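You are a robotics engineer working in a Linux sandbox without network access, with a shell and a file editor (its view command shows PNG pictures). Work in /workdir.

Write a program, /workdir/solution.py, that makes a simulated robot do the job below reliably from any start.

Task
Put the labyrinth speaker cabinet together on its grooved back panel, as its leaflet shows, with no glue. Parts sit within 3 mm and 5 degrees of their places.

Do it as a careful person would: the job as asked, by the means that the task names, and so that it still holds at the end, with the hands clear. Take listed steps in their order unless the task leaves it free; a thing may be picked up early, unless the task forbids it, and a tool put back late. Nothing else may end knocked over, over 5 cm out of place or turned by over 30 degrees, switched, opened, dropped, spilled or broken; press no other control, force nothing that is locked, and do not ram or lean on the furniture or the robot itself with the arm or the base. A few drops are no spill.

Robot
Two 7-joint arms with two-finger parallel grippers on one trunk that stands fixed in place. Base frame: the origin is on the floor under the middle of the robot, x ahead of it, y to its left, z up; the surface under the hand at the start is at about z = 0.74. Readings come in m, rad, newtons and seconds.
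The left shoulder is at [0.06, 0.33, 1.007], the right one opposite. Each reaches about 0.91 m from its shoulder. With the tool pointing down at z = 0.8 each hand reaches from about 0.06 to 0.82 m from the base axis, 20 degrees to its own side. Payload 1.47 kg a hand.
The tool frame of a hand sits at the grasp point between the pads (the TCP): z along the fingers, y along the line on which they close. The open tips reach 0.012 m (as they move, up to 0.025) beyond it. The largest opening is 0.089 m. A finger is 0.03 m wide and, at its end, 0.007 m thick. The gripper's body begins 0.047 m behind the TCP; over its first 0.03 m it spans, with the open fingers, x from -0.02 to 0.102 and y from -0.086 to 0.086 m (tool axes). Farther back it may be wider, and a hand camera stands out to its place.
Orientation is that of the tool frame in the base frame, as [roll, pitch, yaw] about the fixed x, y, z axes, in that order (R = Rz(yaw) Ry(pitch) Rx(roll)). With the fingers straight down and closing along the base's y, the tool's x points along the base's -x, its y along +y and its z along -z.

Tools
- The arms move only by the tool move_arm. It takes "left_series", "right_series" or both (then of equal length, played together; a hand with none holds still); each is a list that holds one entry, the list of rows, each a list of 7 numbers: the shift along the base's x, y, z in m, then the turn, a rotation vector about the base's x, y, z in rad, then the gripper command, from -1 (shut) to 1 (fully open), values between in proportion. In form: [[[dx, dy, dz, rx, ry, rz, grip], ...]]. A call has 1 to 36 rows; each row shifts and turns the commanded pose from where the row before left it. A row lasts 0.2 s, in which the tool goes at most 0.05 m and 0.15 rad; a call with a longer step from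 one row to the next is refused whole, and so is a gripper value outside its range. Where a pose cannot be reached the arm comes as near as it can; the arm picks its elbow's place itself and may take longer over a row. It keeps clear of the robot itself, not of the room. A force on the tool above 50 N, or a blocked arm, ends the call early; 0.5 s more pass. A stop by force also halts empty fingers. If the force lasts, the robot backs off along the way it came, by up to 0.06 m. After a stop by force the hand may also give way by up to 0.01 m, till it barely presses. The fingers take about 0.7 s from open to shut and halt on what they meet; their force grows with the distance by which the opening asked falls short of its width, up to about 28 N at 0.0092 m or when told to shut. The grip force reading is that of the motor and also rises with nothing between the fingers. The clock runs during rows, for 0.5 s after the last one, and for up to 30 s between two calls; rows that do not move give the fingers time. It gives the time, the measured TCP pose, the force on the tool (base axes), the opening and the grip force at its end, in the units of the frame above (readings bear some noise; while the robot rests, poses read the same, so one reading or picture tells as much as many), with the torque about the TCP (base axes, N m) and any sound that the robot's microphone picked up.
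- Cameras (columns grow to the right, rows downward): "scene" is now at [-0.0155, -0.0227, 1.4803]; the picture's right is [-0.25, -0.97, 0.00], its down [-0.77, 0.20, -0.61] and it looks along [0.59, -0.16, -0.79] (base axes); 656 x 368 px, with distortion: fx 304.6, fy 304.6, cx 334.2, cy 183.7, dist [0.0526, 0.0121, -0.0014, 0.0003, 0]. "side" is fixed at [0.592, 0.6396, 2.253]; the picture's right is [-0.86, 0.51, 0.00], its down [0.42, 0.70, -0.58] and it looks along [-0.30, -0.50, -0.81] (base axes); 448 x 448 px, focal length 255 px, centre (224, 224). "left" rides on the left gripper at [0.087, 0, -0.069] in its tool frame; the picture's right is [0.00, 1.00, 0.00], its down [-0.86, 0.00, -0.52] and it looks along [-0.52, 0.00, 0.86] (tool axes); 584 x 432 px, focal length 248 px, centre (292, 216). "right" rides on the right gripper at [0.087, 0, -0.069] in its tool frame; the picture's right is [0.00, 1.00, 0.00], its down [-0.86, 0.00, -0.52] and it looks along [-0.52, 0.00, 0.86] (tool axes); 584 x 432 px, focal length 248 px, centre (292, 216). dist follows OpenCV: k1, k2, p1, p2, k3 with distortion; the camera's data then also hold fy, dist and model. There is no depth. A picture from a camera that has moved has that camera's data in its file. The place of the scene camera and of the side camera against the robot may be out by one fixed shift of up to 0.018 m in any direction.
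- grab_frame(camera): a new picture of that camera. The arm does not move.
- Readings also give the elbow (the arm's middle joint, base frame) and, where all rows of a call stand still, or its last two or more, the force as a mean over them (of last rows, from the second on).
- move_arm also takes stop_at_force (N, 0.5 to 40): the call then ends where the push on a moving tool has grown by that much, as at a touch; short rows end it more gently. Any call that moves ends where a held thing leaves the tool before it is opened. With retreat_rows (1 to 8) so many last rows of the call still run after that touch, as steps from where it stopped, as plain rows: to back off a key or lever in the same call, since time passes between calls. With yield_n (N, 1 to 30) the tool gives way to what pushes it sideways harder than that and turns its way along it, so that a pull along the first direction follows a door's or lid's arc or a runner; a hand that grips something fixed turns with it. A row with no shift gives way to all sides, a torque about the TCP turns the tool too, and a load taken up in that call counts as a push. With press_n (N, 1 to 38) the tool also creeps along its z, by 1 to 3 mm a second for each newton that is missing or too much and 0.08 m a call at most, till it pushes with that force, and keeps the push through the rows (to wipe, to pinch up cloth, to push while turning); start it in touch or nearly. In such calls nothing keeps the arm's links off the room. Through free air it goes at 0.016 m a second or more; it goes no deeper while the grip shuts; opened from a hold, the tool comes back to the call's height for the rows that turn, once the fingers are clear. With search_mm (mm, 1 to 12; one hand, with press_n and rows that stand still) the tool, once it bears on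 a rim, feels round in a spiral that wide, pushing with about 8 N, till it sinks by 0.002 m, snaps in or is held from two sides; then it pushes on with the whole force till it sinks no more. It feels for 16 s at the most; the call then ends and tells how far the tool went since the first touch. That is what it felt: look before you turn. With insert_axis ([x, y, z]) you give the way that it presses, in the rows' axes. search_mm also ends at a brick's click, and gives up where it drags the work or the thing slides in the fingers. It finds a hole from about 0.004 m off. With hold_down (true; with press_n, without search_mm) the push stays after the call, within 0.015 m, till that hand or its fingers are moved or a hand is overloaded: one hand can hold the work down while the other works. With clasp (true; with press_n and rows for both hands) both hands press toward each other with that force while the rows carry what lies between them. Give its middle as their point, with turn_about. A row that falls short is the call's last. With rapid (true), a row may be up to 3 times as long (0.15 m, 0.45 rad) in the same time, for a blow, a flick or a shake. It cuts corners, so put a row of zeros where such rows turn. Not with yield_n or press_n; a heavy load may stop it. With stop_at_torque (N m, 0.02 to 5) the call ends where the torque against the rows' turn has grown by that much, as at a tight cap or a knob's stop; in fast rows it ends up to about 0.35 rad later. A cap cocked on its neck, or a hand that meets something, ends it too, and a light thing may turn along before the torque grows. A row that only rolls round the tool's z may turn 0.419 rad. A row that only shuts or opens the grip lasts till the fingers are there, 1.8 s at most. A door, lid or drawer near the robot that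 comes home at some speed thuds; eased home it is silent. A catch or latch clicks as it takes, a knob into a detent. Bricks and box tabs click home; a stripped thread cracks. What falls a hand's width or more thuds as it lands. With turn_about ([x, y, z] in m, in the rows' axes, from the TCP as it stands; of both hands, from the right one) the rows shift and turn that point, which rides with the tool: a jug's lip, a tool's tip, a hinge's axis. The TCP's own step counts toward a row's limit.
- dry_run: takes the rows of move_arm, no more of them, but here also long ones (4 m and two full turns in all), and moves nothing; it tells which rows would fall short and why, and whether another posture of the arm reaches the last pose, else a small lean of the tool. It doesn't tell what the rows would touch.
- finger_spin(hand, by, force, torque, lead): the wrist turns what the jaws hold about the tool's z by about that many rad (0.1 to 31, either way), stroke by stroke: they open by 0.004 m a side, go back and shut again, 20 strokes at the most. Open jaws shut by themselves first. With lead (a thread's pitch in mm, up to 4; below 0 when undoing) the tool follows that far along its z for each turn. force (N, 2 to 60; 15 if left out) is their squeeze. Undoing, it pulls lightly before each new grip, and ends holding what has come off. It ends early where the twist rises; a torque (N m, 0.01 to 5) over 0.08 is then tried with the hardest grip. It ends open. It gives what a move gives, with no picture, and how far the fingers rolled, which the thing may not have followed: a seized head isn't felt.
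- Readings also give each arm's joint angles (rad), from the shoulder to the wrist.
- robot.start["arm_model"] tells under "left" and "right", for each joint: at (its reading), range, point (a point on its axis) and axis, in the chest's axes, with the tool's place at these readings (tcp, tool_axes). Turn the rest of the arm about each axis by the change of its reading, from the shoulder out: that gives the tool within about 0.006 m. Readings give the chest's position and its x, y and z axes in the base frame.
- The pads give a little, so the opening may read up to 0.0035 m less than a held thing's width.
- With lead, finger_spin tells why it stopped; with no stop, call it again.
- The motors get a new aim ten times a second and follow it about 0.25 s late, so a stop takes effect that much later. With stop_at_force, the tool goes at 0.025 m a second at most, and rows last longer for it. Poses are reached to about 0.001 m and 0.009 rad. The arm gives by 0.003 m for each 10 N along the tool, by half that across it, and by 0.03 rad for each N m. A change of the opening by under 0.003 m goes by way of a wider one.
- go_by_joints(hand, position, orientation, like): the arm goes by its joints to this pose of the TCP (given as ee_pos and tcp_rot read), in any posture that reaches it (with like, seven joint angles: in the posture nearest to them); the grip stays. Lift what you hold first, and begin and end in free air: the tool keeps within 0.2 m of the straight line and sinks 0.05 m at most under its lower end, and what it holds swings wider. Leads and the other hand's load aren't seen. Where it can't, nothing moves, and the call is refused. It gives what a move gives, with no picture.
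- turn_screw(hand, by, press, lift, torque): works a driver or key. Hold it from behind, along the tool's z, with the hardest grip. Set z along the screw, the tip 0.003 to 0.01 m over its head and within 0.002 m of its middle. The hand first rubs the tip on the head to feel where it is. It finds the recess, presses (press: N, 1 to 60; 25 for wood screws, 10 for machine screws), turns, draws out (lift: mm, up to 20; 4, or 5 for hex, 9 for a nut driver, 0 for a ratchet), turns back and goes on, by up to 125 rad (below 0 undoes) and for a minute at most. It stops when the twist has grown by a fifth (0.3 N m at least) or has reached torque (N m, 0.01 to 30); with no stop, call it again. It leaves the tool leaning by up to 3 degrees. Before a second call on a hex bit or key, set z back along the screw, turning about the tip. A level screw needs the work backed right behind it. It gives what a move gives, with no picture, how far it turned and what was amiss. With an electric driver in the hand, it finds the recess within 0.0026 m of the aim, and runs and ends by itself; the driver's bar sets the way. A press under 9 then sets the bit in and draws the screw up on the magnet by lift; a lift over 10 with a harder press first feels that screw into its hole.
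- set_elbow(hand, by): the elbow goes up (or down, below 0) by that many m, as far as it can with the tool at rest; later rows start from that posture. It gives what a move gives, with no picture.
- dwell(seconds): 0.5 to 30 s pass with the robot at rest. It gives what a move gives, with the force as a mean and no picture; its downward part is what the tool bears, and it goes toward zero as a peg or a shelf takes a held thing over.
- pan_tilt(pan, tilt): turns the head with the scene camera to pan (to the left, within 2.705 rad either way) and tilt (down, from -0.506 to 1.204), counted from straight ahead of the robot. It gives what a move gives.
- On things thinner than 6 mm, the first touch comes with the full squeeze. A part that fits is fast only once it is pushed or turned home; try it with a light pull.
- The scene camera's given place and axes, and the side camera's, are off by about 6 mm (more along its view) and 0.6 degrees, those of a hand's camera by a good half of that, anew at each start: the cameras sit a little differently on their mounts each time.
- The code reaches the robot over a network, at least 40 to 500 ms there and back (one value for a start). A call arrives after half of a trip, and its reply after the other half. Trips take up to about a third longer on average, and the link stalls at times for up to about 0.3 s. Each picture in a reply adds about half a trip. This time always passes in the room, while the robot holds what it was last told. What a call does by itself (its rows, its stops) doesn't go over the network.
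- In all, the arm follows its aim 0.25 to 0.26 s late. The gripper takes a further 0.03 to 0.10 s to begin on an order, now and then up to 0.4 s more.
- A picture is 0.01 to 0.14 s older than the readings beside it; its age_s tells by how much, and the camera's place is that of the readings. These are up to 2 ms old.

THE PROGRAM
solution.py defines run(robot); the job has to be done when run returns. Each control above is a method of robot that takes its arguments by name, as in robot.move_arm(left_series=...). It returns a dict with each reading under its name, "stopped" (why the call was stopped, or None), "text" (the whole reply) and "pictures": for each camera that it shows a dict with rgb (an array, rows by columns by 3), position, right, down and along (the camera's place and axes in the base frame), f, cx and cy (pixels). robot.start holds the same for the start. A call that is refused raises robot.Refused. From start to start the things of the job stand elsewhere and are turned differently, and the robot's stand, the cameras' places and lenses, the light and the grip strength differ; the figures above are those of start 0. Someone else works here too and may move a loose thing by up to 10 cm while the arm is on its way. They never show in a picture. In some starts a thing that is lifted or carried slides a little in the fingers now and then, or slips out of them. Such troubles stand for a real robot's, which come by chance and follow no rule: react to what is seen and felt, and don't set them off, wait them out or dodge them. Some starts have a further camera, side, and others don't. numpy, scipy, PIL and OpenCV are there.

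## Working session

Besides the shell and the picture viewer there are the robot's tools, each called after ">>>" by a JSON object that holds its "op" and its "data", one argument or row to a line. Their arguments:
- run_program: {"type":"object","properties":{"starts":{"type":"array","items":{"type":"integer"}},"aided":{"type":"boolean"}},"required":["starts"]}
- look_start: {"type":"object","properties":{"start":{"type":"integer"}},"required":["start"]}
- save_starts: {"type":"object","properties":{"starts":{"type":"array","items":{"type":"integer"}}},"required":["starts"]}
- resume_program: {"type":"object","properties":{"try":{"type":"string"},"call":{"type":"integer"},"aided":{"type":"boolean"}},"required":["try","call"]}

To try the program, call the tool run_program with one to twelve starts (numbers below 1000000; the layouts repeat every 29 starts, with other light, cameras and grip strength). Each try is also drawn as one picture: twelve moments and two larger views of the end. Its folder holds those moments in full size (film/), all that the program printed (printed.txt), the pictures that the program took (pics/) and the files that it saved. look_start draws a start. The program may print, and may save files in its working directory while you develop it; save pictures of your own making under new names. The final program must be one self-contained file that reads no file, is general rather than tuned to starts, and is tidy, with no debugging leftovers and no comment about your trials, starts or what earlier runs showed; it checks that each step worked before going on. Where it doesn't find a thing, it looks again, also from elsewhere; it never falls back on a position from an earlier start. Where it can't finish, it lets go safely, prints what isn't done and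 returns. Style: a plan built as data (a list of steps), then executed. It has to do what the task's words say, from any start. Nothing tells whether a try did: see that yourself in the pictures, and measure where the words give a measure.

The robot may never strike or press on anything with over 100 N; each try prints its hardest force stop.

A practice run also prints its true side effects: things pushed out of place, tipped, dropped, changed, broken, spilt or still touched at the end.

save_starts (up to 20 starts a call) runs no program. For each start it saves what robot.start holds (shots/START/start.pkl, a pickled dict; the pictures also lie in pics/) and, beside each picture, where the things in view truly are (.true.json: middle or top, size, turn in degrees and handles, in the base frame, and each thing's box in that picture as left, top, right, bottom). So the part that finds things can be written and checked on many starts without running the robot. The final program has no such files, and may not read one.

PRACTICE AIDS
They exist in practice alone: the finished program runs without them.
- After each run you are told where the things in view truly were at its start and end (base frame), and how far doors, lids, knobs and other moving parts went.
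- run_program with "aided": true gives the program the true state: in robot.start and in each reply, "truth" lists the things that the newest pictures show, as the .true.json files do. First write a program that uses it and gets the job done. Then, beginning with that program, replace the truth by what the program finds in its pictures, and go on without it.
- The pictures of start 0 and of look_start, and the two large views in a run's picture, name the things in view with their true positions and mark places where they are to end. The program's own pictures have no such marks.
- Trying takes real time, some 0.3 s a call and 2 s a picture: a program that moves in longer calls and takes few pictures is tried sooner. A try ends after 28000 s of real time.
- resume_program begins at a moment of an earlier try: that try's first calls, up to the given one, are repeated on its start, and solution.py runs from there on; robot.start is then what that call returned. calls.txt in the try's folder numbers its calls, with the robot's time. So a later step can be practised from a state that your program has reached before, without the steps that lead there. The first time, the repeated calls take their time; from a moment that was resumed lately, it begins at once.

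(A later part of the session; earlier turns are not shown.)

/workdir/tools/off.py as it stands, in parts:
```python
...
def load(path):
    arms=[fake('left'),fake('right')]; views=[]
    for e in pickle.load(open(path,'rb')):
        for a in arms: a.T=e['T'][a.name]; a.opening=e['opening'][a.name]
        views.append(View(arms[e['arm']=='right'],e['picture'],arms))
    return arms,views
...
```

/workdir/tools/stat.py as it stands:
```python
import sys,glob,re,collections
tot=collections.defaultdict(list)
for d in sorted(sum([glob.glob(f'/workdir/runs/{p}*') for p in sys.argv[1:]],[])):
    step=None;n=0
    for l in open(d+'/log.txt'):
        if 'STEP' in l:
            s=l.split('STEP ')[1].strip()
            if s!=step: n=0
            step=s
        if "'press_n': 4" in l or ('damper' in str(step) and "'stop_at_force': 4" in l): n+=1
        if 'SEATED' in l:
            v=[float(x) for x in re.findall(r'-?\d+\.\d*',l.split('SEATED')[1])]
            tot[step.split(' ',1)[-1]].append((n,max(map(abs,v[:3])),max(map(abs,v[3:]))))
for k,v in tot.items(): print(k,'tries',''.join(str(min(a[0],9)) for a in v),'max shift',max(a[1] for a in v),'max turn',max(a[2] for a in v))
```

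>>> {"op": "run_program", "data": {
  "starts": [41,42,43,44,45,129,136,37],
  "aided": true
}}

```text
start 41: the program ran to its end; ended at 883 s after 457 calls; force stops 0; side effects: none; picture: runs/028_start41/film.png
truly, at the start (base frame, m): grooved back panel middle [0.501, -0.189, 0.747], turned 18.0 degrees; long wall middle [0.772, 0.2, 0.778], turned -82.0 degrees; long wall middle [0.732, 0.194, 0.778], turned -82.0 degrees; short wall middle [0.692, 0.188, 0.778], turned -82.0 degrees; short wall middle [0.653, 0.182, 0.778], turned -82.0 degrees; walnut divider middle [0.613, 0.177, 0.778], turned -82.0 degrees; walnut divider middle [0.574, 0.171, 0.778], turned -82.0 degrees; walnut divider middle [0.534, 0.165, 0.778], turned -82.0 degrees; foam damper middle [0.698, -0.064, 0.763], turned 129.0 degrees; foam damper middle [0.517, 0.008, 0.763], turned 53.0 degrees; short dowel middle [0.743, -0.214, 0.764], turned -80.0 degrees; short dowel middle [0.749, -0.25, 0.764], turned -80.0 degrees; short dowel middle [0.756, -0.285, 0.764], turned -80.0 degrees; short dowel middle [0.762, -0.32, 0.764], turned -80.0 degrees; bamboo baffle middle [0.604, -0.395, 0.774], turned -98.0 degrees; black banana plug middle [0.53, 0.595, 0.746], turned -90.0 degrees
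truly, at the end (base frame, m): grooved back panel middle [0.5, -0.19, 0.747], turned 18.0 degrees; long wall middle [0.479, -0.125, 0.779], turned 18.0 degrees; long wall middle [0.521, -0.256, 0.779], turned -162.0 degrees; short wall middle [0.604, -0.158, 0.779], turned -72.0 degrees; short wall middle [0.396, -0.224, 0.779], turned 108.0 degrees; walnut divider middle [0.564, -0.187, 0.782], turned -72.0 degrees; walnut divider middle [0.506, -0.169, 0.779], turned -73.0 degrees; walnut divider middle [0.469, -0.219, 0.779], turned -72.0 degrees; foam damper middle [0.535, -0.179, 0.778], turned 17.0 degrees; foam damper middle [0.487, -0.194, 0.778], turned 17.0 degrees; bamboo baffle middle [0.597, -0.388, 0.774], turned 0.0 degrees; black banana plug middle [0.53, 0.595, 0.746], turned -90.0 degrees; black banana plug middle [0.53, 0.555, 0.746], turned -90.0 degrees; blue banana plug middle [0.53, 0.515, 0.746], turned -90.0 degrees; blue banana plug middle [0.53, 0.475, 0.746], turned -90.0 degrees; blue terminal pack middle [0.48, -0.755, 0.75], turned -3.0 degrees
The cabinet is assembled.

start 42: the program ran to its end; ended at 806 s after 449 calls; force stops 0; side effects: none; picture: runs/028_start42/film.png
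truly, at the start (base frame, m): grooved back panel middle [0.499, -0.15, 0.747], turned -53.0 degrees; long wall middle [0.708, 0.165, 0.778], turned -80.0 degrees; long wall middle [0.669, 0.158, 0.778], turned -80.0 degrees; short wall middle [0.63, 0.151, 0.778], turned -80.0 degrees; short wall middle [0.59, 0.144, 0.778], turned -80.0 degrees; walnut divider middle [0.551, 0.137, 0.778], turned -80.0 degrees; walnut divider middle [0.511, 0.13, 0.778], turned -80.0 degrees; walnut divider middle [0.472, 0.122, 0.778], turned -80.0 degrees; foam damper middle [0.704, -0.058, 0.763], turned -25.0 degrees; foam damper middle [0.775, 0.163, 0.763], turned 175.0 degrees; short dowel middle [0.72, -0.244, 0.764], turned -84.0 degrees; short dowel middle [0.724, -0.28, 0.764], turned -84.0 degrees; short dowel middle [0.728, -0.315, 0.764], turned -84.0 degrees; short dowel middle [0.732, -0.351, 0.764], turned -84.0 degrees; bamboo baffle middle [0.543, -0.473, 0.774], turned -76.0 degrees; panel rack middle [0.59, 0.144, 0.75], turned -80.0 degrees
truly, at the end (base frame, m): grooved back panel middle [0.499, -0.149, 0.747], turned -52.0 degrees; long wall middle [0.554, -0.107, 0.779], turned -52.0 degrees; long wall middle [0.444, -0.192, 0.779], turned -52.0 degrees; short wall middle [0.565, -0.236, 0.779], turned -142.0 degrees; short wall middle [0.432, -0.063, 0.779], turned -142.0 degrees; walnut divider middle [0.523, -0.21, 0.779], turned -142.0 degrees; walnut divider middle [0.521, -0.148, 0.779], turned 38.0 degrees; walnut divider middle [0.461, -0.13, 0.779], turned -142.0 degrees; foam damper middle [0.49, -0.138, 0.778], turned -52.0 degrees; foam damper middle [0.522, -0.179, 0.778], turned 128.0 degrees; short dowel middle [0.475, -0.273, 0.743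], turned -64.0 degrees; bamboo baffle middle [0.543, -0.473, 0.774], turned -76.0 degrees; black banana plug middle [0.53, 0.545, 0.746], turned -90.0 degrees; black banana plug middle [0.53, 0.505, 0.746], turned -90.0 degrees; panel rest middle [0.542, -0.468, 0.754], turned -76.0 degrees; blue banana plug middle [0.53, 0.465, 0.746], turned -90.0 degrees
The cabinet is assembled.

start 43: the program ran to its end; ended at 702 s after 422 calls; force stops 0; side effects: none; picture: runs/028_start43/film.png
truly, at the start (base frame, m): grooved back panel middle [0.492, -0.076, 0.747], turned -88.0 degrees; long wall middle [0.752, 0.245, 0.778], turned -91.0 degrees; long wall middle [0.712, 0.246, 0.778], turned -91.0 degrees; short wall middle [0.672, 0.247, 0.778], turned -91.0 degrees; short wall middle [0.632, 0.248, 0.778], turned -91.0 degrees; walnut divider middle [0.592, 0.249, 0.778], turned -91.0 degrees; walnut divider middle [0.552, 0.25, 0.778], turned -91.0 degrees; walnut divider middle [0.512, 0.251, 0.778], turned -91.0 degrees; foam damper middle [0.596, 0.118, 0.763], turned -83.0 degrees; foam damper middle [0.622, -0.203, 0.763], turned -179.0 degrees; short dowel middle [0.659, -0.276, 0.764], turned -112.0 degrees; short dowel middle [0.632, -0.343, 0.764], turned -112.0 degrees; short dowel middle [0.618, -0.376, 0.764], turned -112.0 degrees; bamboo baffle middle [0.474, -0.356, 0.774], turned -89.0 degrees; panel rack middle [0.632, 0.248, 0.75], turned -91.0 degrees; panel rest middle [0.474, -0.351, 0.754], turned -89.0 degrees
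truly, at the end (base frame, m): grooved back panel middle [0.493, -0.078, 0.747], turned -88.0 degrees; long wall middle [0.561, -0.075, 0.779], turned -88.0 degrees; long wall middle [0.423, -0.081, 0.779], turned -88.0 degrees; short wall middle [0.496, -0.187, 0.779], turned -178.0 degrees; short wall middle [0.488, 0.031, 0.779], turned -178.0 degrees; walnut divider middle [0.477, -0.141, 0.779], turned -178.0 degrees; walnut divider middle [0.511, -0.09, 0.779], turned -178.0 degrees; walnut divider middle [0.473, -0.041, 0.779], turned -178.0 degrees; foam damper middle [0.492, -0.065, 0.778], turned -88.0 degrees; foam damper middle [0.495, -0.114, 0.778], turned -87.0 degrees; short dowel middle [0.486, 0.001, 0.758], turned -63.0 degrees; bamboo baffle middle [0.474, -0.356, 0.774], turned -89.0 degrees; black banana plug middle [0.53, 0.605, 0.746], turned -90.0 degrees; blue banana plug middle [0.53, 0.565, 0.746], turned -90.0 degrees; black banana plug middle [0.53, 0.645, 0.746], turned -90.0 degrees; blue banana plug middle [0.53, 0.525, 0.746], turned -90.0 degrees
The cabinet is assembled.

start 44: the program ran to its end; ended at 741 s after 413 calls; force stops 0; side effects: none; picture: runs/028_start44/film.png
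truly, at the start (base frame, m): grooved back panel middle [0.476, -0.041, 0.747], turned -172.0 degrees; long wall middle [0.66, 0.292, 0.778], turned -73.0 degrees; long wall middle [0.622, 0.281, 0.778], turned -73.0 degrees; short wall middle [0.584, 0.269, 0.778], turned -73.0 degrees; short wall middle [0.545, 0.257, 0.778], turned -73.0 degrees; walnut divider middle [0.507, 0.246, 0.778], turned -73.0 degrees; walnut divider middle [0.469, 0.234, 0.778], turned -73.0 degrees; walnut divider middle [0.43, 0.222, 0.778], turned -73.0 degrees; foam damper middle [0.563, 0.112, 0.763], turned -51.0 degrees; foam damper middle [0.666, 0.008, 0.763], turned 180.0 degrees; short dowel middle [0.702, -0.137, 0.764], turned -86.0 degrees; short dowel middle [0.705, -0.173, 0.764], turned -86.0 degrees; short dowel middle [0.708, -0.209, 0.764], turned -86.0 degrees; short dowel middle [0.71, -0.245, 0.764], turned -86.0 degrees; bamboo baffle middle [0.559, -0.296, 0.774], turned -87.0 degrees; panel rack middle [0.545, 0.257, 0.75], turned -73.0 degrees
truly, at the end (base frame, m): grooved back panel middle [0.473, -0.041, 0.747], turned -173.0 degrees; long wall middle [0.482, -0.11, 0.779], turned 7.0 degrees; long wall middle [0.465, 0.027, 0.779], turned -173.0 degrees; short wall middle [0.365, -0.055, 0.779], turned 97.0 degrees; short wall middle [0.581, -0.027, 0.779], turned -83.0 degrees; walnut divider middle [0.409, -0.031, 0.779], turned -83.0 degrees; walnut divider middle [0.464, -0.061, 0.779], turned -83.0 degrees; walnut divider middle [0.509, -0.018, 0.779], turned -83.0 degrees; foam damper middle [0.487, -0.039, 0.778], turned 8.0 degrees; foam damper middle [0.437, -0.046, 0.778], turned -173.0 degrees; short dowel middle [0.377, 0.017, 0.812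], turned -87.0 degrees; short dowel middle [0.429, -0.053, 0.816], turned -86.0 degrees; bamboo baffle middle [0.559, -0.296, 0.774], turned -87.0 degrees; black banana plug middle [0.53, 0.605, 0.746], turned -90.0 degrees; blue banana plug middle [0.53, 0.565, 0.746], turned -90.0 degrees; black banana plug middle [0.53, 0.645, 0.746], turned -90.0 degrees
The cabinet is assembled.

start 45: the program ran to its end; ended at 934 s after 475 calls; force stops 0; side effects: none; picture: runs/028_start45/film.png
truly, at the start (base frame, m): grooved back panel middle [0.493, 0.027, 0.747], turned 153.0 degrees; long wall middle [0.76, 0.381, 0.778], turned -66.0 degrees; long wall middle [0.723, 0.365, 0.778], turned -66.0 degrees; short wall middle [0.687, 0.349, 0.778], turned -66.0 degrees; short wall middle [0.65, 0.332, 0.778], turned -66.0 degrees; walnut divider middle [0.614, 0.316, 0.778], turned -66.0 degrees; walnut divider middle [0.577, 0.3, 0.778], turned -66.0 degrees; walnut divider middle [0.541, 0.283, 0.778], turned -66.0 degrees; foam damper middle [0.747, 0.101, 0.763], turned 170.0 degrees; foam damper middle [0.758, -0.018, 0.763], turned 9.0 degrees; short dowel middle [0.735, -0.14, 0.764], turned -91.0 degrees; short dowel middle [0.734, -0.176, 0.764], turned -91.0 degrees; short dowel middle [0.733, -0.212, 0.764], turned -91.0 degrees; short dowel middle [0.732, -0.248, 0.764], turned -91.0 degrees; bamboo baffle middle [0.482, -0.265, 0.774], turned -88.0 degrees; blue terminal pack middle [0.48, -0.605, 0.75], turned -3.0 degrees
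truly, at the end (base frame, m): grooved back panel middle [0.491, 0.028, 0.747], turned 153.0 degrees; long wall middle [0.459, -0.034, 0.779], turned 153.0 degrees; long wall middle [0.522, 0.089, 0.779], turned 153.0 degrees; short wall middle [0.394, 0.078, 0.779], turned 63.0 degrees; short wall middle [0.588, -0.022, 0.779], turned -117.0 degrees; walnut divider middle [0.444, 0.072, 0.779], turned 63.0 degrees; walnut divider middle [0.472, 0.017, 0.779], turned 63.0 degrees; walnut divider middle [0.533, 0.027, 0.779], turned 63.0 degrees; foam damper middle [0.502, 0.022, 0.778], turned 153.0 degrees; foam damper middle [0.459, 0.044, 0.778], turned -27.0 degrees; short dowel middle [0.576, 0.031, 0.758], turned -139.0 degrees; bamboo baffle middle [0.482, -0.265, 0.774], turned -88.0 degrees; blue terminal pack middle [0.48, -0.605, 0.75], turned -3.0 degrees; green banana plug middle [0.53, 0.585, 0.746], turned -90.0 degrees; blue banana plug middle [0.53, 0.625, 0.746], turned -90.0 degrees; green banana plug middle [0.53, 0.545, 0.746], turned -90.0 degrees
truly, parts that move: kit box inner wall turns from 90 (shut) to 0 (open) degrees: 0 at the start, 0 to 0 on the way, 0 at the end
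second damper: the damper is not where it was
The cabinet is assembled.

start 129: the program ran to its end; ended at 774 s after 447 calls; force stops 0; side effects: none; picture: runs/028_start129/film.png
truly, at the start (base frame, m): grooved back panel middle [0.499, -0.15, 0.747], turned -53.0 degrees; long wall middle [0.708, 0.165, 0.778], turned -80.0 degrees; long wall middle [0.669, 0.158, 0.778], turned -80.0 degrees; short wall middle [0.63, 0.151, 0.778], turned -80.0 degrees; short wall middle [0.59, 0.144, 0.778], turned -80.0 degrees; walnut divider middle [0.551, 0.137, 0.778], turned -80.0 degrees; walnut divider middle [0.511, 0.13, 0.778], turned -80.0 degrees; walnut divider middle [0.472, 0.122, 0.778], turned -80.0 degrees; foam damper middle [0.704, -0.058, 0.763], turned -25.0 degrees; foam damper middle [0.775, 0.163, 0.763], turned 175.0 degrees; short dowel middle [0.72, -0.244, 0.764], turned -84.0 degrees; short dowel middle [0.724, -0.28, 0.764], turned -84.0 degrees; short dowel middle [0.728, -0.315, 0.764], turned -84.0 degrees; short dowel middle [0.732, -0.351, 0.764], turned -84.0 degrees; bamboo baffle middle [0.543, -0.473, 0.774], turned -76.0 degrees; panel rest middle [0.542, -0.468, 0.754], turned -76.0 degrees
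truly, at the end (base frame, m): grooved back panel middle [0.497, -0.147, 0.747], turned -53.0 degrees; long wall middle [0.552, -0.105, 0.779], turned -53.0 degrees; long wall middle [0.442, -0.189, 0.779], turned -53.0 degrees; short wall middle [0.563, -0.234, 0.779], turned 38.0 degrees; short wall middle [0.431, -0.061, 0.779], turned -142.0 degrees; walnut divider middle [0.521, -0.208, 0.779], turned -142.0 degrees; walnut divider middle [0.519, -0.145, 0.779], turned -143.0 degrees; walnut divider middle [0.46, -0.128, 0.779], turned -142.0 degrees; foam damper middle [0.49, -0.136, 0.778], turned -52.0 degrees; foam damper middle [0.52, -0.176, 0.778], turned 127.0 degrees; short dowel middle [0.439, -0.304, 0.743], turned -36.0 degrees; bamboo baffle middle [0.543, -0.473, 0.774], turned -76.0 degrees; black banana plug middle [0.53, 0.545, 0.746], turned -90.0 degrees; black banana plug middle [0.53, 0.505, 0.746], turned -90.0 degrees; panel rest middle [0.542, -0.468, 0.754], turned -76.0 degrees; blue banana plug middle [0.53, 0.465, 0.746], turned -90.0 degrees
The cabinet is assembled.

start 136: the program ran to its end; ended at 668 s after 430 calls; force stops 0; side effects: none; picture: runs/028_start136/film.png
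truly, at the start (base frame, m): grooved back panel middle [0.469, -0.06, 0.747], turned -110.0 degrees; long wall middle [0.748, 0.196, 0.778], turned -77.0 degrees; long wall middle [0.709, 0.187, 0.778], turned -77.0 degrees; short wall middle [0.67, 0.177, 0.778], turned -77.0 degrees; short wall middle [0.631, 0.168, 0.778], turned -77.0 degrees; walnut divider middle [0.592, 0.159, 0.778], turned -77.0 degrees; walnut divider middle [0.553, 0.15, 0.778], turned -77.0 degrees; walnut divider middle [0.514, 0.141, 0.778], turned -77.0 degrees; foam damper middle [0.685, 0.002, 0.763], turned 75.0 degrees; foam damper middle [0.7, -0.09, 0.763], turned 111.0 degrees; short dowel middle [0.699, -0.235, 0.764], turned -75.0 degrees; short dowel middle [0.709, -0.27, 0.764], turned -75.0 degrees; short dowel middle [0.718, -0.305, 0.764], turned -75.0 degrees; short dowel middle [0.728, -0.339, 0.764], turned -75.0 degrees; bamboo baffle middle [0.514, -0.358, 0.774], turned -68.0 degrees; panel rest middle [0.512, -0.353, 0.754], turned -68.0 degrees
truly, at the end (base frame, m): grooved back panel middle [0.47, -0.064, 0.747], turned -110.0 degrees; long wall middle [0.535, -0.088, 0.779], turned -110.0 degrees; long wall middle [0.405, -0.039, 0.779], turned -110.0 degrees; short wall middle [0.431, -0.166, 0.779], turned -20.0 degrees; short wall middle [0.507, 0.038, 0.779], turned -21.0 degrees; walnut divider middle [0.431, -0.116, 0.779], turned -20.0 degrees; walnut divider middle [0.483, -0.081, 0.779], turned -21.0 degrees; walnut divider middle [0.466, -0.022, 0.779], turned -20.0 degrees; foam damper middle [0.475, -0.051, 0.778], turned -110.0 degrees; foam damper middle [0.456, -0.097, 0.778], turned -110.0 degrees; short dowel middle [0.63, -0.154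, 0.743], turned -47.0 degrees; short dowel middle [0.43, -0.029, 0.758], turned -42.0 degrees; short dowel middle [0.401, -0.13, 0.758], turned -112.0 degrees; short dowel middle [0.513, -0.075, 0.758], turned -127.0 degrees; bamboo baffle middle [0.514, -0.358, 0.774], turned -68.0 degrees; black banana plug middle [0.53, 0.605, 0.746], turned -90.0 degrees
The cabinet is assembled.

start 37: the program ran to its end; ended at 774 s after 463 calls; force stops 0; side effects: none; picture: runs/028_start37/film.png
truly, at the start (base frame, m): grooved back panel middle [0.547, 0.017, 0.747], turned 122.0 degrees; long wall middle [0.749, 0.251, 0.778], turned -93.0 degrees; long wall middle [0.709, 0.253, 0.778], turned -93.0 degrees; short wall middle [0.669, 0.255, 0.778], turned -93.0 degrees; short wall middle [0.629, 0.257, 0.778], turned -93.0 degrees; walnut divider middle [0.589, 0.259, 0.778], turned -93.0 degrees; walnut divider middle [0.549, 0.261, 0.778], turned -93.0 degrees; walnut divider middle [0.509, 0.263, 0.778], turned -93.0 degrees; foam damper middle [0.743, 0.1, 0.763], turned -87.0 degrees; foam damper middle [0.727, -0.03, 0.763], turned -27.0 degrees; short dowel middle [0.751, -0.143, 0.764], turned -84.0 degrees; short dowel middle [0.755, -0.179, 0.764], turned -84.0 degrees; short dowel middle [0.759, -0.215, 0.764], turned -84.0 degrees; bamboo baffle middle [0.595, -0.285, 0.774], turned -100.0 degrees; blue terminal pack middle [0.48, -0.605, 0.75], turned -3.0 degrees; green resistor pack middle [0.435, -0.685, 0.749], turned 6.0 degrees
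truly, at the end (base frame, m): grooved back panel middle [0.545, 0.019, 0.747], turned 122.0 degrees; long wall middle [0.487, -0.018, 0.779], turned 122.0 degrees; long wall middle [0.604, 0.055, 0.782], turned 122.0 degrees; short wall middle [0.488, 0.112, 0.779], turned 32.0 degrees; short wall middle [0.603, -0.073, 0.779], turned 32.0 degrees; walnut divider middle [0.528, 0.081, 0.779], turned 32.0 degrees; walnut divider middle [0.523, 0.019, 0.779], turned -148.0 degrees; walnut divider middle [0.581, -0.004, 0.779], turned -148.0 degrees; foam damper middle [0.525, 0.05, 0.778], turned -58.0 degrees; foam damper middle [0.552, 0.008, 0.778], turned -57.0 degrees; short dowel middle [0.66, 0.122, 0.743], turned 71.0 degrees; bamboo baffle middle [0.595, -0.285, 0.774], turned -100.0 degrees; blue terminal pack middle [0.48, -0.605, 0.75], turned -3.0 degrees; green banana plug middle [0.53, 0.585, 0.746], turned -90.0 degrees; blue banana plug middle [0.53, 0.625, 0.746], turned -90.0 degrees; green banana plug middle [0.53, 0.545, 0.746], turned -90.0 degrees
truly, parts that move: kit box inner wall turns from 90 (shut) to 0 (open) degrees: 0 at the start, 0 to 0 on the way, 0 at the end
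The cabinet is assembled.
```

```bash
cd /workdir; python3 tools/stat.py 028; python3 - <<'E'
import pickle,glob,numpy as np
for run,key in (('028_start41','divider'),('028_start37','long wall'),('025_start40','long wall')):
    prev=None; print(run)
    for f in sorted(glob.glob(f'/workdir/runs/{run}/v/*.pkl')):
        d=pickle.load(open(f,'rb')); ts=[(t['centre'],t['tilt'],t['foot_top_z']) for t in d['truth'] or [] if key in t['name'] and .7795<t['centre'][2]<.79]
        if ts and ts!=prev: print('  ',f[-7:-4],d['calls'],ts); prev=ts
E
grep -h CASE runs/028*/log.txt | sed -E 's/ +/ /g; s/^\[[^]]*\] //; s/\] \[[^]]*\] \[\(/] (/' | cut -c1-130
```

```text
divider tries 111111111111111111111111 max shift 0.6 max turn 0.1
damper tries 1111011111111111 max shift 1.3 max turn 0.7
short wall tries 1111111111111111 max shift 0.7 max turn 0.1
long wall tries 1111111111111111 max shift 0.5 max turn 0.1
028_start41
   028 134 [([0.564, -0.185, 0.782], 4, [0.749, 0.815])]
   046 249 [([0.564, -0.186, 0.782], 4, [0.749, 0.815])]
   056 335 [([0.564, -0.187, 0.782], 4, [0.749, 0.815])]
028_start37
   052 308 [([0.604, 0.055, 0.782], 2, [0.749, 0.815])]
025_start40
   124 635 [([0.454, 0.026, 0.785], 4, [0.754, 0.816])]
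   139 731 [([0.453, 0.028, 0.785], 0, [0.755, 0.815])]
   147 794 [([0.456, 0.027, 0.785], 0, [0.755, 0.815]), ([0.539, -0.093, 0.78], 9, [0.749, 0.81])]
   158 850 [([0.456, 0.027, 0.785], 0, [0.755, 0.815]), ([0.538, -0.093, 0.78], 9, [0.749, 0.81])]
CASE 0 [56, 57, 58] [ 496.7 -163.7 847.6] ([0.449, -0.158, 0.758], -88.0, 90)]
CASE 1 [62, 63, 64] [ 500.8 -261.6 843.5] ([0.439, -0.304, 0.743], -36.0, 90)]
CASE 2 [68, 69, 70] [ 522.8 -125.9 848.4] ([0.521, -0.126, 0.77], -81.0, 0)]
CASE 3 [74, 75, 76] [ 695.4 -301. 848.1] ([0.696, -0.301, 0.755], -85.0, 0)]
CASE 0 [54, 55, 56] [483.1 -58.9 846.9] ([0.513, -0.075, 0.758], -127.0, 90)]
CASE 1 [60, 61, 62] [ 371.6 -119.5 842.3] ([0.401, -0.13, 0.758], -112.0, 90)]
CASE 2 [66, 67, 68] [445.7 -14.2 848.9] ([0.43, -0.029, 0.758], -42.0, 90)]
CASE 3 [72, 73, 74] [ 644.3 -143.4 850. ] ([0.63, -0.154, 0.743], -47.0, 90)]
CASE 0 [58, 59, 60] [531.6 -18.8 849.7] ([0.539, -0.028, 0.758], -144.0, 90)]
CASE 1 [64, 65, 66] [559.2 129.4 844.1] ([0.66, 0.122, 0.743], 71.0, 90)]
CASE 2 [70, 71, 72] [593.4 -36.2 849.4] ([0.592, -0.033, 0.77], -86.0, 0)]
CASE 3 [76, 77, 78] [ 748.3 -215.9 850.4] ([0.766, -0.2, 0.763], 160.0, 90)]
CASE 0 [58, 59, 60] [ 508. -198.6 847.2] ([0.507, -0.2, 0.816], -78.0, 0)]
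CASE 1 [64, 65, 66] [ 604.4 -228.6 842.2] ([0.618, -0.267, 0.743], -147.0, 90)]
CASE 2 [70, 71, 72] [ 397.6 -170.5 852.1] ([0.398, -0.169, 0.77], -86.0, 0)]
CASE 3 [76, 77, 78] [ 641.7 -267.9 851.8] ([0.636, -0.267, 0.743], -141.0, 90)]
CASE 0 [56, 57, 58] [ 462. -124.9 847.1] ([0.444, -0.096, 0.758], -142.0, 90)]
CASE 1 [62, 63, 64] [ 491.1 -262.7 842.2] ([0.475, -0.273, 0.743], -64.0, 90)]
CASE 2 [68, 69, 70] [ 532.2 -155.2 846.9] ([0.531, -0.156, 0.816], -83.0, 0)]
CASE 3 [74, 75, 76] [ 656.2 -185.9 848.8] ([0.656, -0.186, 0.755], -86.0, 0)]
CASE 0 [54, 55, 56] [436.2 0.1 853.2] ([0.486, 0.001, 0.758], -63.0, 90)]
CASE 1 [60, 61, 62] [ 416.1 -164. 847.8] ([0.406, -0.17, 0.743], 11.0, 90)]
CASE 2 [66, 67, 68] [530.9 -6.2 849.4] ([0.515, 0.011, 0.758], 57.0, 90)]
CASE 3 [72, 73, 74] [ 610.7 -139.6 849.8] ([0.619, -0.154, 0.743], -157.0, 90)]
CASE 0 [54, 55, 56] [428.2 -53.3 846.1] ([0.429, -0.053, 0.816], -86.0, 0)]
CASE 1 [60, 61, 62] [391.4 19.1 846.4] ([0.377, 0.017, 0.812], -87.0, 90)]
CASE 2 [66, 67, 68] [399.5 -86.8 847. ] ([0.4, -0.086, 0.77], -83.0, 0)]
CASE 3 [72, 73, 74] [ 673.5 -132. 850.5] ([0.674, -0.132, 0.755], -83.0, 0)]
CASE 0 [65, 66, 67] [432.8 72.3 848.6] ([0.422, 0.072, 0.758], 81.0, 90)]
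CASE 1 [71, 72, 73] [442.1 121.3 842.5] ([0.431, 0.092, 0.758], 175.0, 90)]
CASE 2 [77, 78, 79] [546.3 40.5 848.4] ([0.576, 0.031, 0.758], -139.0, 90)]
CASE 3 [83, 84, 85] [ 698.8 -219.1 850.2] ([0.699, -0.219, 0.755], -90.0, 0)]
```

```bash
cd /workdir; ls; wc -l src/*.py; cat build.sh; ls exp tools; ls runs | tail -20
```

```text
__pycache__
build.sh
exp
pics
runs
shots
solution.py
src
start0
tools
view
  109 src/a_base.py
  215 src/b_shapes.py
  183 src/c_vision.py
  206 src/d_search.py
  166 src/e_arm.py
  297 src/f_plan.py
  489 src/g_bench.py
  349 src/h_steps.py
 2014 total
#!/bin/bash
cd /workdir; cat src/[a-w]_*.py "$@" > solution.py; python3 -m py_compile solution.py && wc -l solution.py
exp:
aud.py
cap.py
col.py
common.py
dcrop.py
dow.py
drop.json
drop.py
e1.py
e2.py
e3.py
e4.py
e5.py
fall.py
fing.py
fing2.py
inhand.py
inset.py
kit.py
leaf.py
overlap.py
p1.py
p2.py
q1.py
q2.py
resume.old
resume.txt
trace.py
x1.py
x2.py

tools:
__pycache__
ba0.py
cap.sh
crop.py
dev.py
ed.py
ev.sh
geo.py
lg.sh
mont.py
moved.py
off.py
stat.py
sum.sh
summ.py
truth.py
vw.py
021_start32
021_start33
021_start34
021_start35
021_start36
022_start29
023_start29
024_start0
025_start37
025_start38
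025_start39
025_start40
028_start129
028_start136
028_start37
028_start41
028_start42
028_start43
028_start44
028_start45
```

```bash
cd /workdir; cat src/a_base.py src/b_shapes.py
```

```text
"""Assembles the labyrinth speaker cabinet on its grooved back panel."""
from dataclasses import dataclass, replace
from functools import lru_cache
from itertools import combinations

import cv2
import numpy as np
from scipy.ndimage import gaussian_filter1d
from scipy.spatial.transform import Rotation

MM = 1e-3
DEG = np.pi / 180
TABLE = 0.74
UP = np.array([0.0, 0.0, 1.0])
DOWNWARD = np.diag([-1.0, 1.0, -1.0])


class Trouble(Exception):
    """Something did not go as intended; body is the thing that it concerns, if any."""

    def __init__(self, text, body=None):
        super().__init__(text if body is None else f'the {body.shape.name} {text}')
        self.body = body


class Astray(Trouble):
    """A thing is not where it was thought to be, and has to be looked for."""


class Blocked(Trouble):
    """The fingers cannot get at a part."""


# ---------------------------------------------------------------- geometry

def spin(vector):
    return Rotation.from_rotvec(vector).as_matrix()


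def turn_of(matrix):
    return Rotation.from_matrix(matrix[:3, :3]).as_rotvec()


def pose(place=(0, 0, 0), yaw=0.0, axes=None):
    T = np.eye(4)
    T[:3, :3] = spin(UP * yaw) if axes is None else axes
    T[:3, 3] = place
    return T


def twist(step):
    return pose(step[:3], axes=spin(step[3:]))


def inverse(T):
    return pose(-T[:3, :3].T @ T[:3, 3], axes=T[:3, :3].T)


def apply(T, points):
    """Moves points by one pose or by each of many."""
    return np.asarray(points, float) @ T[..., :3, :3].swapaxes(-1, -2) + (T[:3, 3] if T.ndim == 2 else T[..., None, :3, 3])


def shifted(T, shift):
    return pose(T[:3, 3] + shift, axes=T[:3, :3])


def raised(T, height):
    return shifted(T, UP * height)


def backed(T, distance):
    return shifted(T, -T[:3, 2] * distance)


def unit(vector):
    return vector / np.maximum(np.linalg.norm(vector, axis=-1, keepdims=True), 1e-12)


def wrap(angle, period=2 * np.pi):
    return (angle + period / 2) % period - period / 2


def yaw_of(T):
    return np.arctan2(T[1, 0], T[0, 0])


def gap(A, B):
    """The shift and the turn, in base axes, that lead from pose A to pose B."""
    return B[:3, 3] - A[:3, 3], turn_of(B[:3, :3] @ A[:3, :3].T)


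def tool_axes(heading, lean=(0, 0, 0)):
    return spin(lean) @ spin(UP * heading) @ DOWNWARD


def heading_of(T):
    """The turn about the vertical of one tool pose or many."""
    axes = T[..., :3, :3] @ DOWNWARD
    return np.arctan2(axes[..., 1, 0] - axes[..., 0, 1], axes[..., 0, 0] + axes[..., 1, 1])


def lean_of(T):
    axis = np.cross(-UP, T[:3, 2])
    return unit(axis) * np.arctan2(np.linalg.norm(axis), -T[2, 2])


def turned_about(point, turn):
    return pose(point) @ pose(axes=spin(turn)) @ pose(-np.asarray(point))


# ---------------------------------------------------------------- the kit's shapes

AXES = np.eye(3)
WOOD, BLUE = 1, -1


def grid(*ranges):
    return np.stack(np.meshgrid(*ranges, indexing='ij'), -1).reshape(-1, len(ranges))


def rectangle(x, y):
    return [(-x, -y), (x, -y), (x, y), (-x, y)]


def box_distance(points, T, half):
    """The distance of points from a box, below zero inside it."""
    beyond = np.abs(apply(inverse(T), points)) - half
    return np.linalg.norm(np.maximum(beyond, 0), axis=-1) + np.minimum(beyond.max(-1), 0)


def box_skin(half, spacing):
    """Points all over the surface of a box."""
    points = grid(*[np.linspace(-h, h, int(np.ceil(2 * h / spacing)) + 1) for h in half])
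    return points[(np.abs(points) > half - 1e-6).any(1)]


class Shape:
    """A box with sampled edges. A sample holds a point, a tangent, the normals of the two faces
    that meet there, their widths, and a flag that says that the first face is the brighter one."""

    def __init__(self, name, size_mm, tint=WOOD):
        self.name, self.tint = name, tint
        self.half = np.array(size_mm) * MM / 2
        self.corners = grid(*[(-1, 1)] * 3) * self.half
        self.core = grid(*[np.linspace(2 * MM - h, h - 2 * MM, 1 + int(h > 8 * MM) + int(h / 0.02))
                           if h > 8 * MM else [0] for h in self.half])
        self.skin = box_skin(self.half, 8 * MM)
        self.rows = np.zeros((0, 15))

    def add(self, *row):
        self.rows = np.vstack([self.rows, np.hstack(row)])

    def edge(self, a, b, first, second, first_width, second_width, bright=False):
        length = np.linalg.norm(b - a)
        count = int(max(length / (3 * MM), min(length / (1.2 * MM), 7), 1))
        margin = min(1.5 * MM, length / 2)
        for along in np.linspace(margin, length - margin, count):
            self.add(a + unit(b - a) * along, np.cross(first, second), first, second,
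                     first_width, second_width, bright)

    def rim(self, points_mm, depth=1.0, bright=False, closed=True):
        """Adds a line of edges of the top face, which lies to the left of it."""
        points = [np.array([x * MM, y * MM, self.half[2]]) for x, y in points_mm]
        for a, b in zip(points, points[1:] + points[:closed]):
            self.edge(a, b, UP, np.cross(unit(b - a), UP), 1.0, depth, bright)
        return self

    def hole(self, x, y, radius):
        for angle in np.linspace(0, 2 * np.pi, int(max(16, 2.5 * radius)), endpoint=False):
            out = spin(UP * angle)[:, 0]
            point = np.array([x * MM, y * MM, self.half[2]]) + out * radius * MM
            self.add(point, np.cross(out, UP), UP, -out, 1.0, 1.0, True)
        return self

    def box_edges(self, bevel=0.0):
        for i, j, k in ((2, 0, 1), (2, 1, 0), (0, 1, 2)):
            for si, sj in grid((1, -1), (1, -1)):
                middle = (AXES[i] * si + AXES[j] * sj) * (self.half - bevel * MM)
                reach = AXES[k] * self.half[k]
                self.edge(middle - reach, middle + reach, AXES[i] * si, AXES[j] * sj,
                          2 * self.half[j], 2 * self.half[i])
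        return self

    def edges(self, eye):
        return self.rows

    def depth_below(self, T):
        """How far the shape reaches below its middle at this pose."""
        return np.abs(T[..., 2, :3]) @ self.half

    def laid_flat(self, T):
        """The nearest axes with which the shape stands on a face."""
        k = np.abs(T[2, :3]).argmax()
        return Rotation.align_vectors([UP * np.sign(T[2, k])], [T[:3, k]])[0].as_matrix() @ T[:3, :3]


class Rod(Shape):
    """A round rod along z, whose outline depends on where it is seen from."""

    def edges(self, eye):
        radius, end = self.half[0], self.half[2]
        facing = np.arctan2(eye[1], eye[0])
        aside = np.arccos(min(radius / np.hypot(eye[0], eye[1]), 1.0))
        rest = np.r_[unit(eye), unit(eye), 1.0, 1.0, 0]
        rows = []
        for side in (1, -1):
            out = spin(UP * (facing + side * aside))[:, 0]
            for z in np.linspace(2 * MM - end, end - 2 * MM, 20):
                rows.append(np.r_[out * radius + UP * z, UP, rest])
            for angle in facing + np.pi * (side * eye[2] > end) + np.linspace(-0.9, 0.9, 9):
                out = spin(UP * angle)[:, 0]
                rows.append(np.r_[out * radius + UP * side * end, np.cross(UP, out), rest])
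        return np.array(rows)

    def depth_below(self, T):
        upright = np.abs(T[..., 2, 2])
        return upright * self.half[2] + np.sqrt(np.maximum(1 - upright ** 2, 0)) * self.half[0]


class Cushion(Shape):
    """A box with rounded edges, of which only the outline is sharp."""
    rounding = 2.5 * MM

    def edges(self, eye):
        points, tangents, first, second = np.split(self.rows[:, :12], 4, axis=1)
        inner = points - (first + second) * self.rounding
        sight = unit(eye - inner)
        out = unit(np.cross(tangents, sight))
        out *= np.sign((out * (first + second)).sum(1, keepdims=True))
        keep = (first * sight).sum(1) * (second * sight).sum(1) < 0
        keep &= (np.abs(inner) <= self.half - self.rounding + 1e-6).all(1)
        rest = np.tile([1.0, 1.0, 0], (len(points), 1))
        return np.hstack([inner + out * self.rounding, tangents, sight, sight, rest])[keep]


def make_panel():
    x, y, w, e = 102.8, 62.8, 4.7, 25.4
    land = [(-x, -y), (-38 - w, -y), (-38 - w, e), (-38 + w, e), (-38 + w, -y),
            (62 - w, -y), (62 - w, e), (62 + w, e), (62 + w, -y), (x, -y), (x, y),
            (12 + w, y), (12 + w, -e), (12 - w, -e), (12 - w, y), (-x, y)]
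    shape = Shape('back panel', (240, 160, 15)).rim(rectangle(120, 80), 15 * MM, True)
    return shape.rim(rectangle(115.2, 75.2)[::-1], bright=True).rim(land, bright=True)


def make_baffle():
    shape = Shape('baffle', (240, 160, 12)).rim(rectangle(120, 80), 12 * MM).hole(-72.3, 0, 26.5)
    for ends in (((71.3, -42), (71.3, 42)), ((77, 47.3), (93, 47.3)),
                 ((98.7, 42), (98.7, -42)), ((93, -47.3), (77, -47.3))):
        shape.rim(ends, bright=True, closed=False)
    for x, y in rectangle(85, 69):
        shape.hole(x, y, 3.3)
    shape.core = shape.core[(np.abs(shape.core[:, 0]) < 0.04) | (np.abs(shape.core[:, 0]) > 0.105)
                            | (np.abs(shape.core[:, 1]) > 0.055)]
    return shape


def composite(base, riders):
    """One shape for a base with things on it, made of the upward edges of them all."""
    shape = Shape(base.name, 2 * base.half / MM)
    pieces = [(base, np.eye(4))] + riders
    shape.core = np.vstack([apply(T, piece.core) for piece, T in pieces])
    for piece, T in pieces:
        directions = piece.rows[:, 3:12].reshape(-1, 3) @ T[:3, :3].T
        rows = np.hstack([apply(T, piece.rows[:, :3]), directions.reshape(-1, 9), piece.rows[:, 12:]])
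        keep = np.maximum(rows[:, 8], rows[:, 11]) > 0.7
        for other, S in riders:
            keep &= box_distance(rows[:, :3] + UP * 5 * MM, S, other.half) > 2 * MM
        shape.rows = np.vstack([shape.rows, rows[keep]])
    return shape


PANEL = make_panel()
BAFFLE = make_baffle()
DIVIDER = Shape('divider', (88, 9, 60)).box_edges(0.25)
SHORT_WALL = Shape('short wall', (125, 12, 60)).box_edges(0.2)
LONG_WALL = Shape('long wall', (230, 12, 60)).box_edges().hole(-85, 0, 3.2).hole(85, 0, 3.2)
DAMPER = Cushion('damper', (39, 46, 46), BLUE).box_edges()
DOWEL = Rod('dowel', (6, 6, 30)).box_edges()
BLOCK = Shape('dowel block', (150, 40, 20)).box_edges()
RACK = Shape('rack', (80, 280, 20)).box_edges()
REST = Shape('baffle rest', (120, 100, 28)).box_edges()
MOUTH = Shape('dowel hole', (44, 12, 60)).hole(0, 0, 3.2)
MOUTH.rim([(-22, -6), (22, -6)], 0.06, closed=False).rim([(22, 6), (-22, 6)], 0.06, closed=False)
CABINET = Shape('cabinet', (230, 150, 160))
CLEARING = Shape('clearing', (110, 110, 200))

IN_RACK = [(board, pose((0, 0.04 * (slot - 3), 0.028)))
           for slot, board in enumerate([DIVIDER] * 3 + [SHORT_WALL] * 2 + [LONG_WALL] * 2)]
IN_BLOCK = [(DOWEL, pose((0.036 * (hole - 1.5), 0, 0.014))) for hole in range(4)]
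UNDER_BAFFLE = pose((-0.005, 0, -0.02))


# How far a thing may be from where it is thought to be: three shifts and three turns.
ON_TABLE = (0.01, 0.01, 1e-6, 1e-6, 1e-6, 0.1)
IN_HAND = np.array([0.002, 0.0002, 0.0001, 0.003, 0.04, 0.003])
SEATED = np.array([0.0004, 0.0004, 0.0001, 0.004, 0.004, 0.004])
MOUTH_PLAY = (0.001, 0.002, 1e-6, 1e-6, 1e-6, 0.003)
FREE = (0.004, 0.004, 0.004, 0.06, 0.06, 0.06)
MOUNT_PLAY = (0.004, 0.004, 0.006, 0.007, 0.007, 0.007)


@dataclass(eq=False)
class Body:
    """A thing at the pose T, which is relative to its carrier: a hand, another body or nothing.
    Sightings are the views in which a fallen part was found."""
    shape: Shape
    T: np.ndarray
    carrier: object = None
    play: tuple = ON_TABLE
    sightings: tuple = ()

    def where(self, tools=None):
        return self.T if self.carrier is None else self.carrier.where(tools) @ self.T

    def in_hand(self):
        return self.carrier.in_hand() if isinstance(self.carrier, Body) else self.carrier is not None

    def distance_from(self, other):
        return box_distance(apply(self.where(), self.shape.skin), other.where(), other.shape.half).min()

    def pass_to(self, carrier):
        T = self.where()
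        self.carrier, self.T = carrier, T if carrier is None else inverse(carrier.where()) @ T
```

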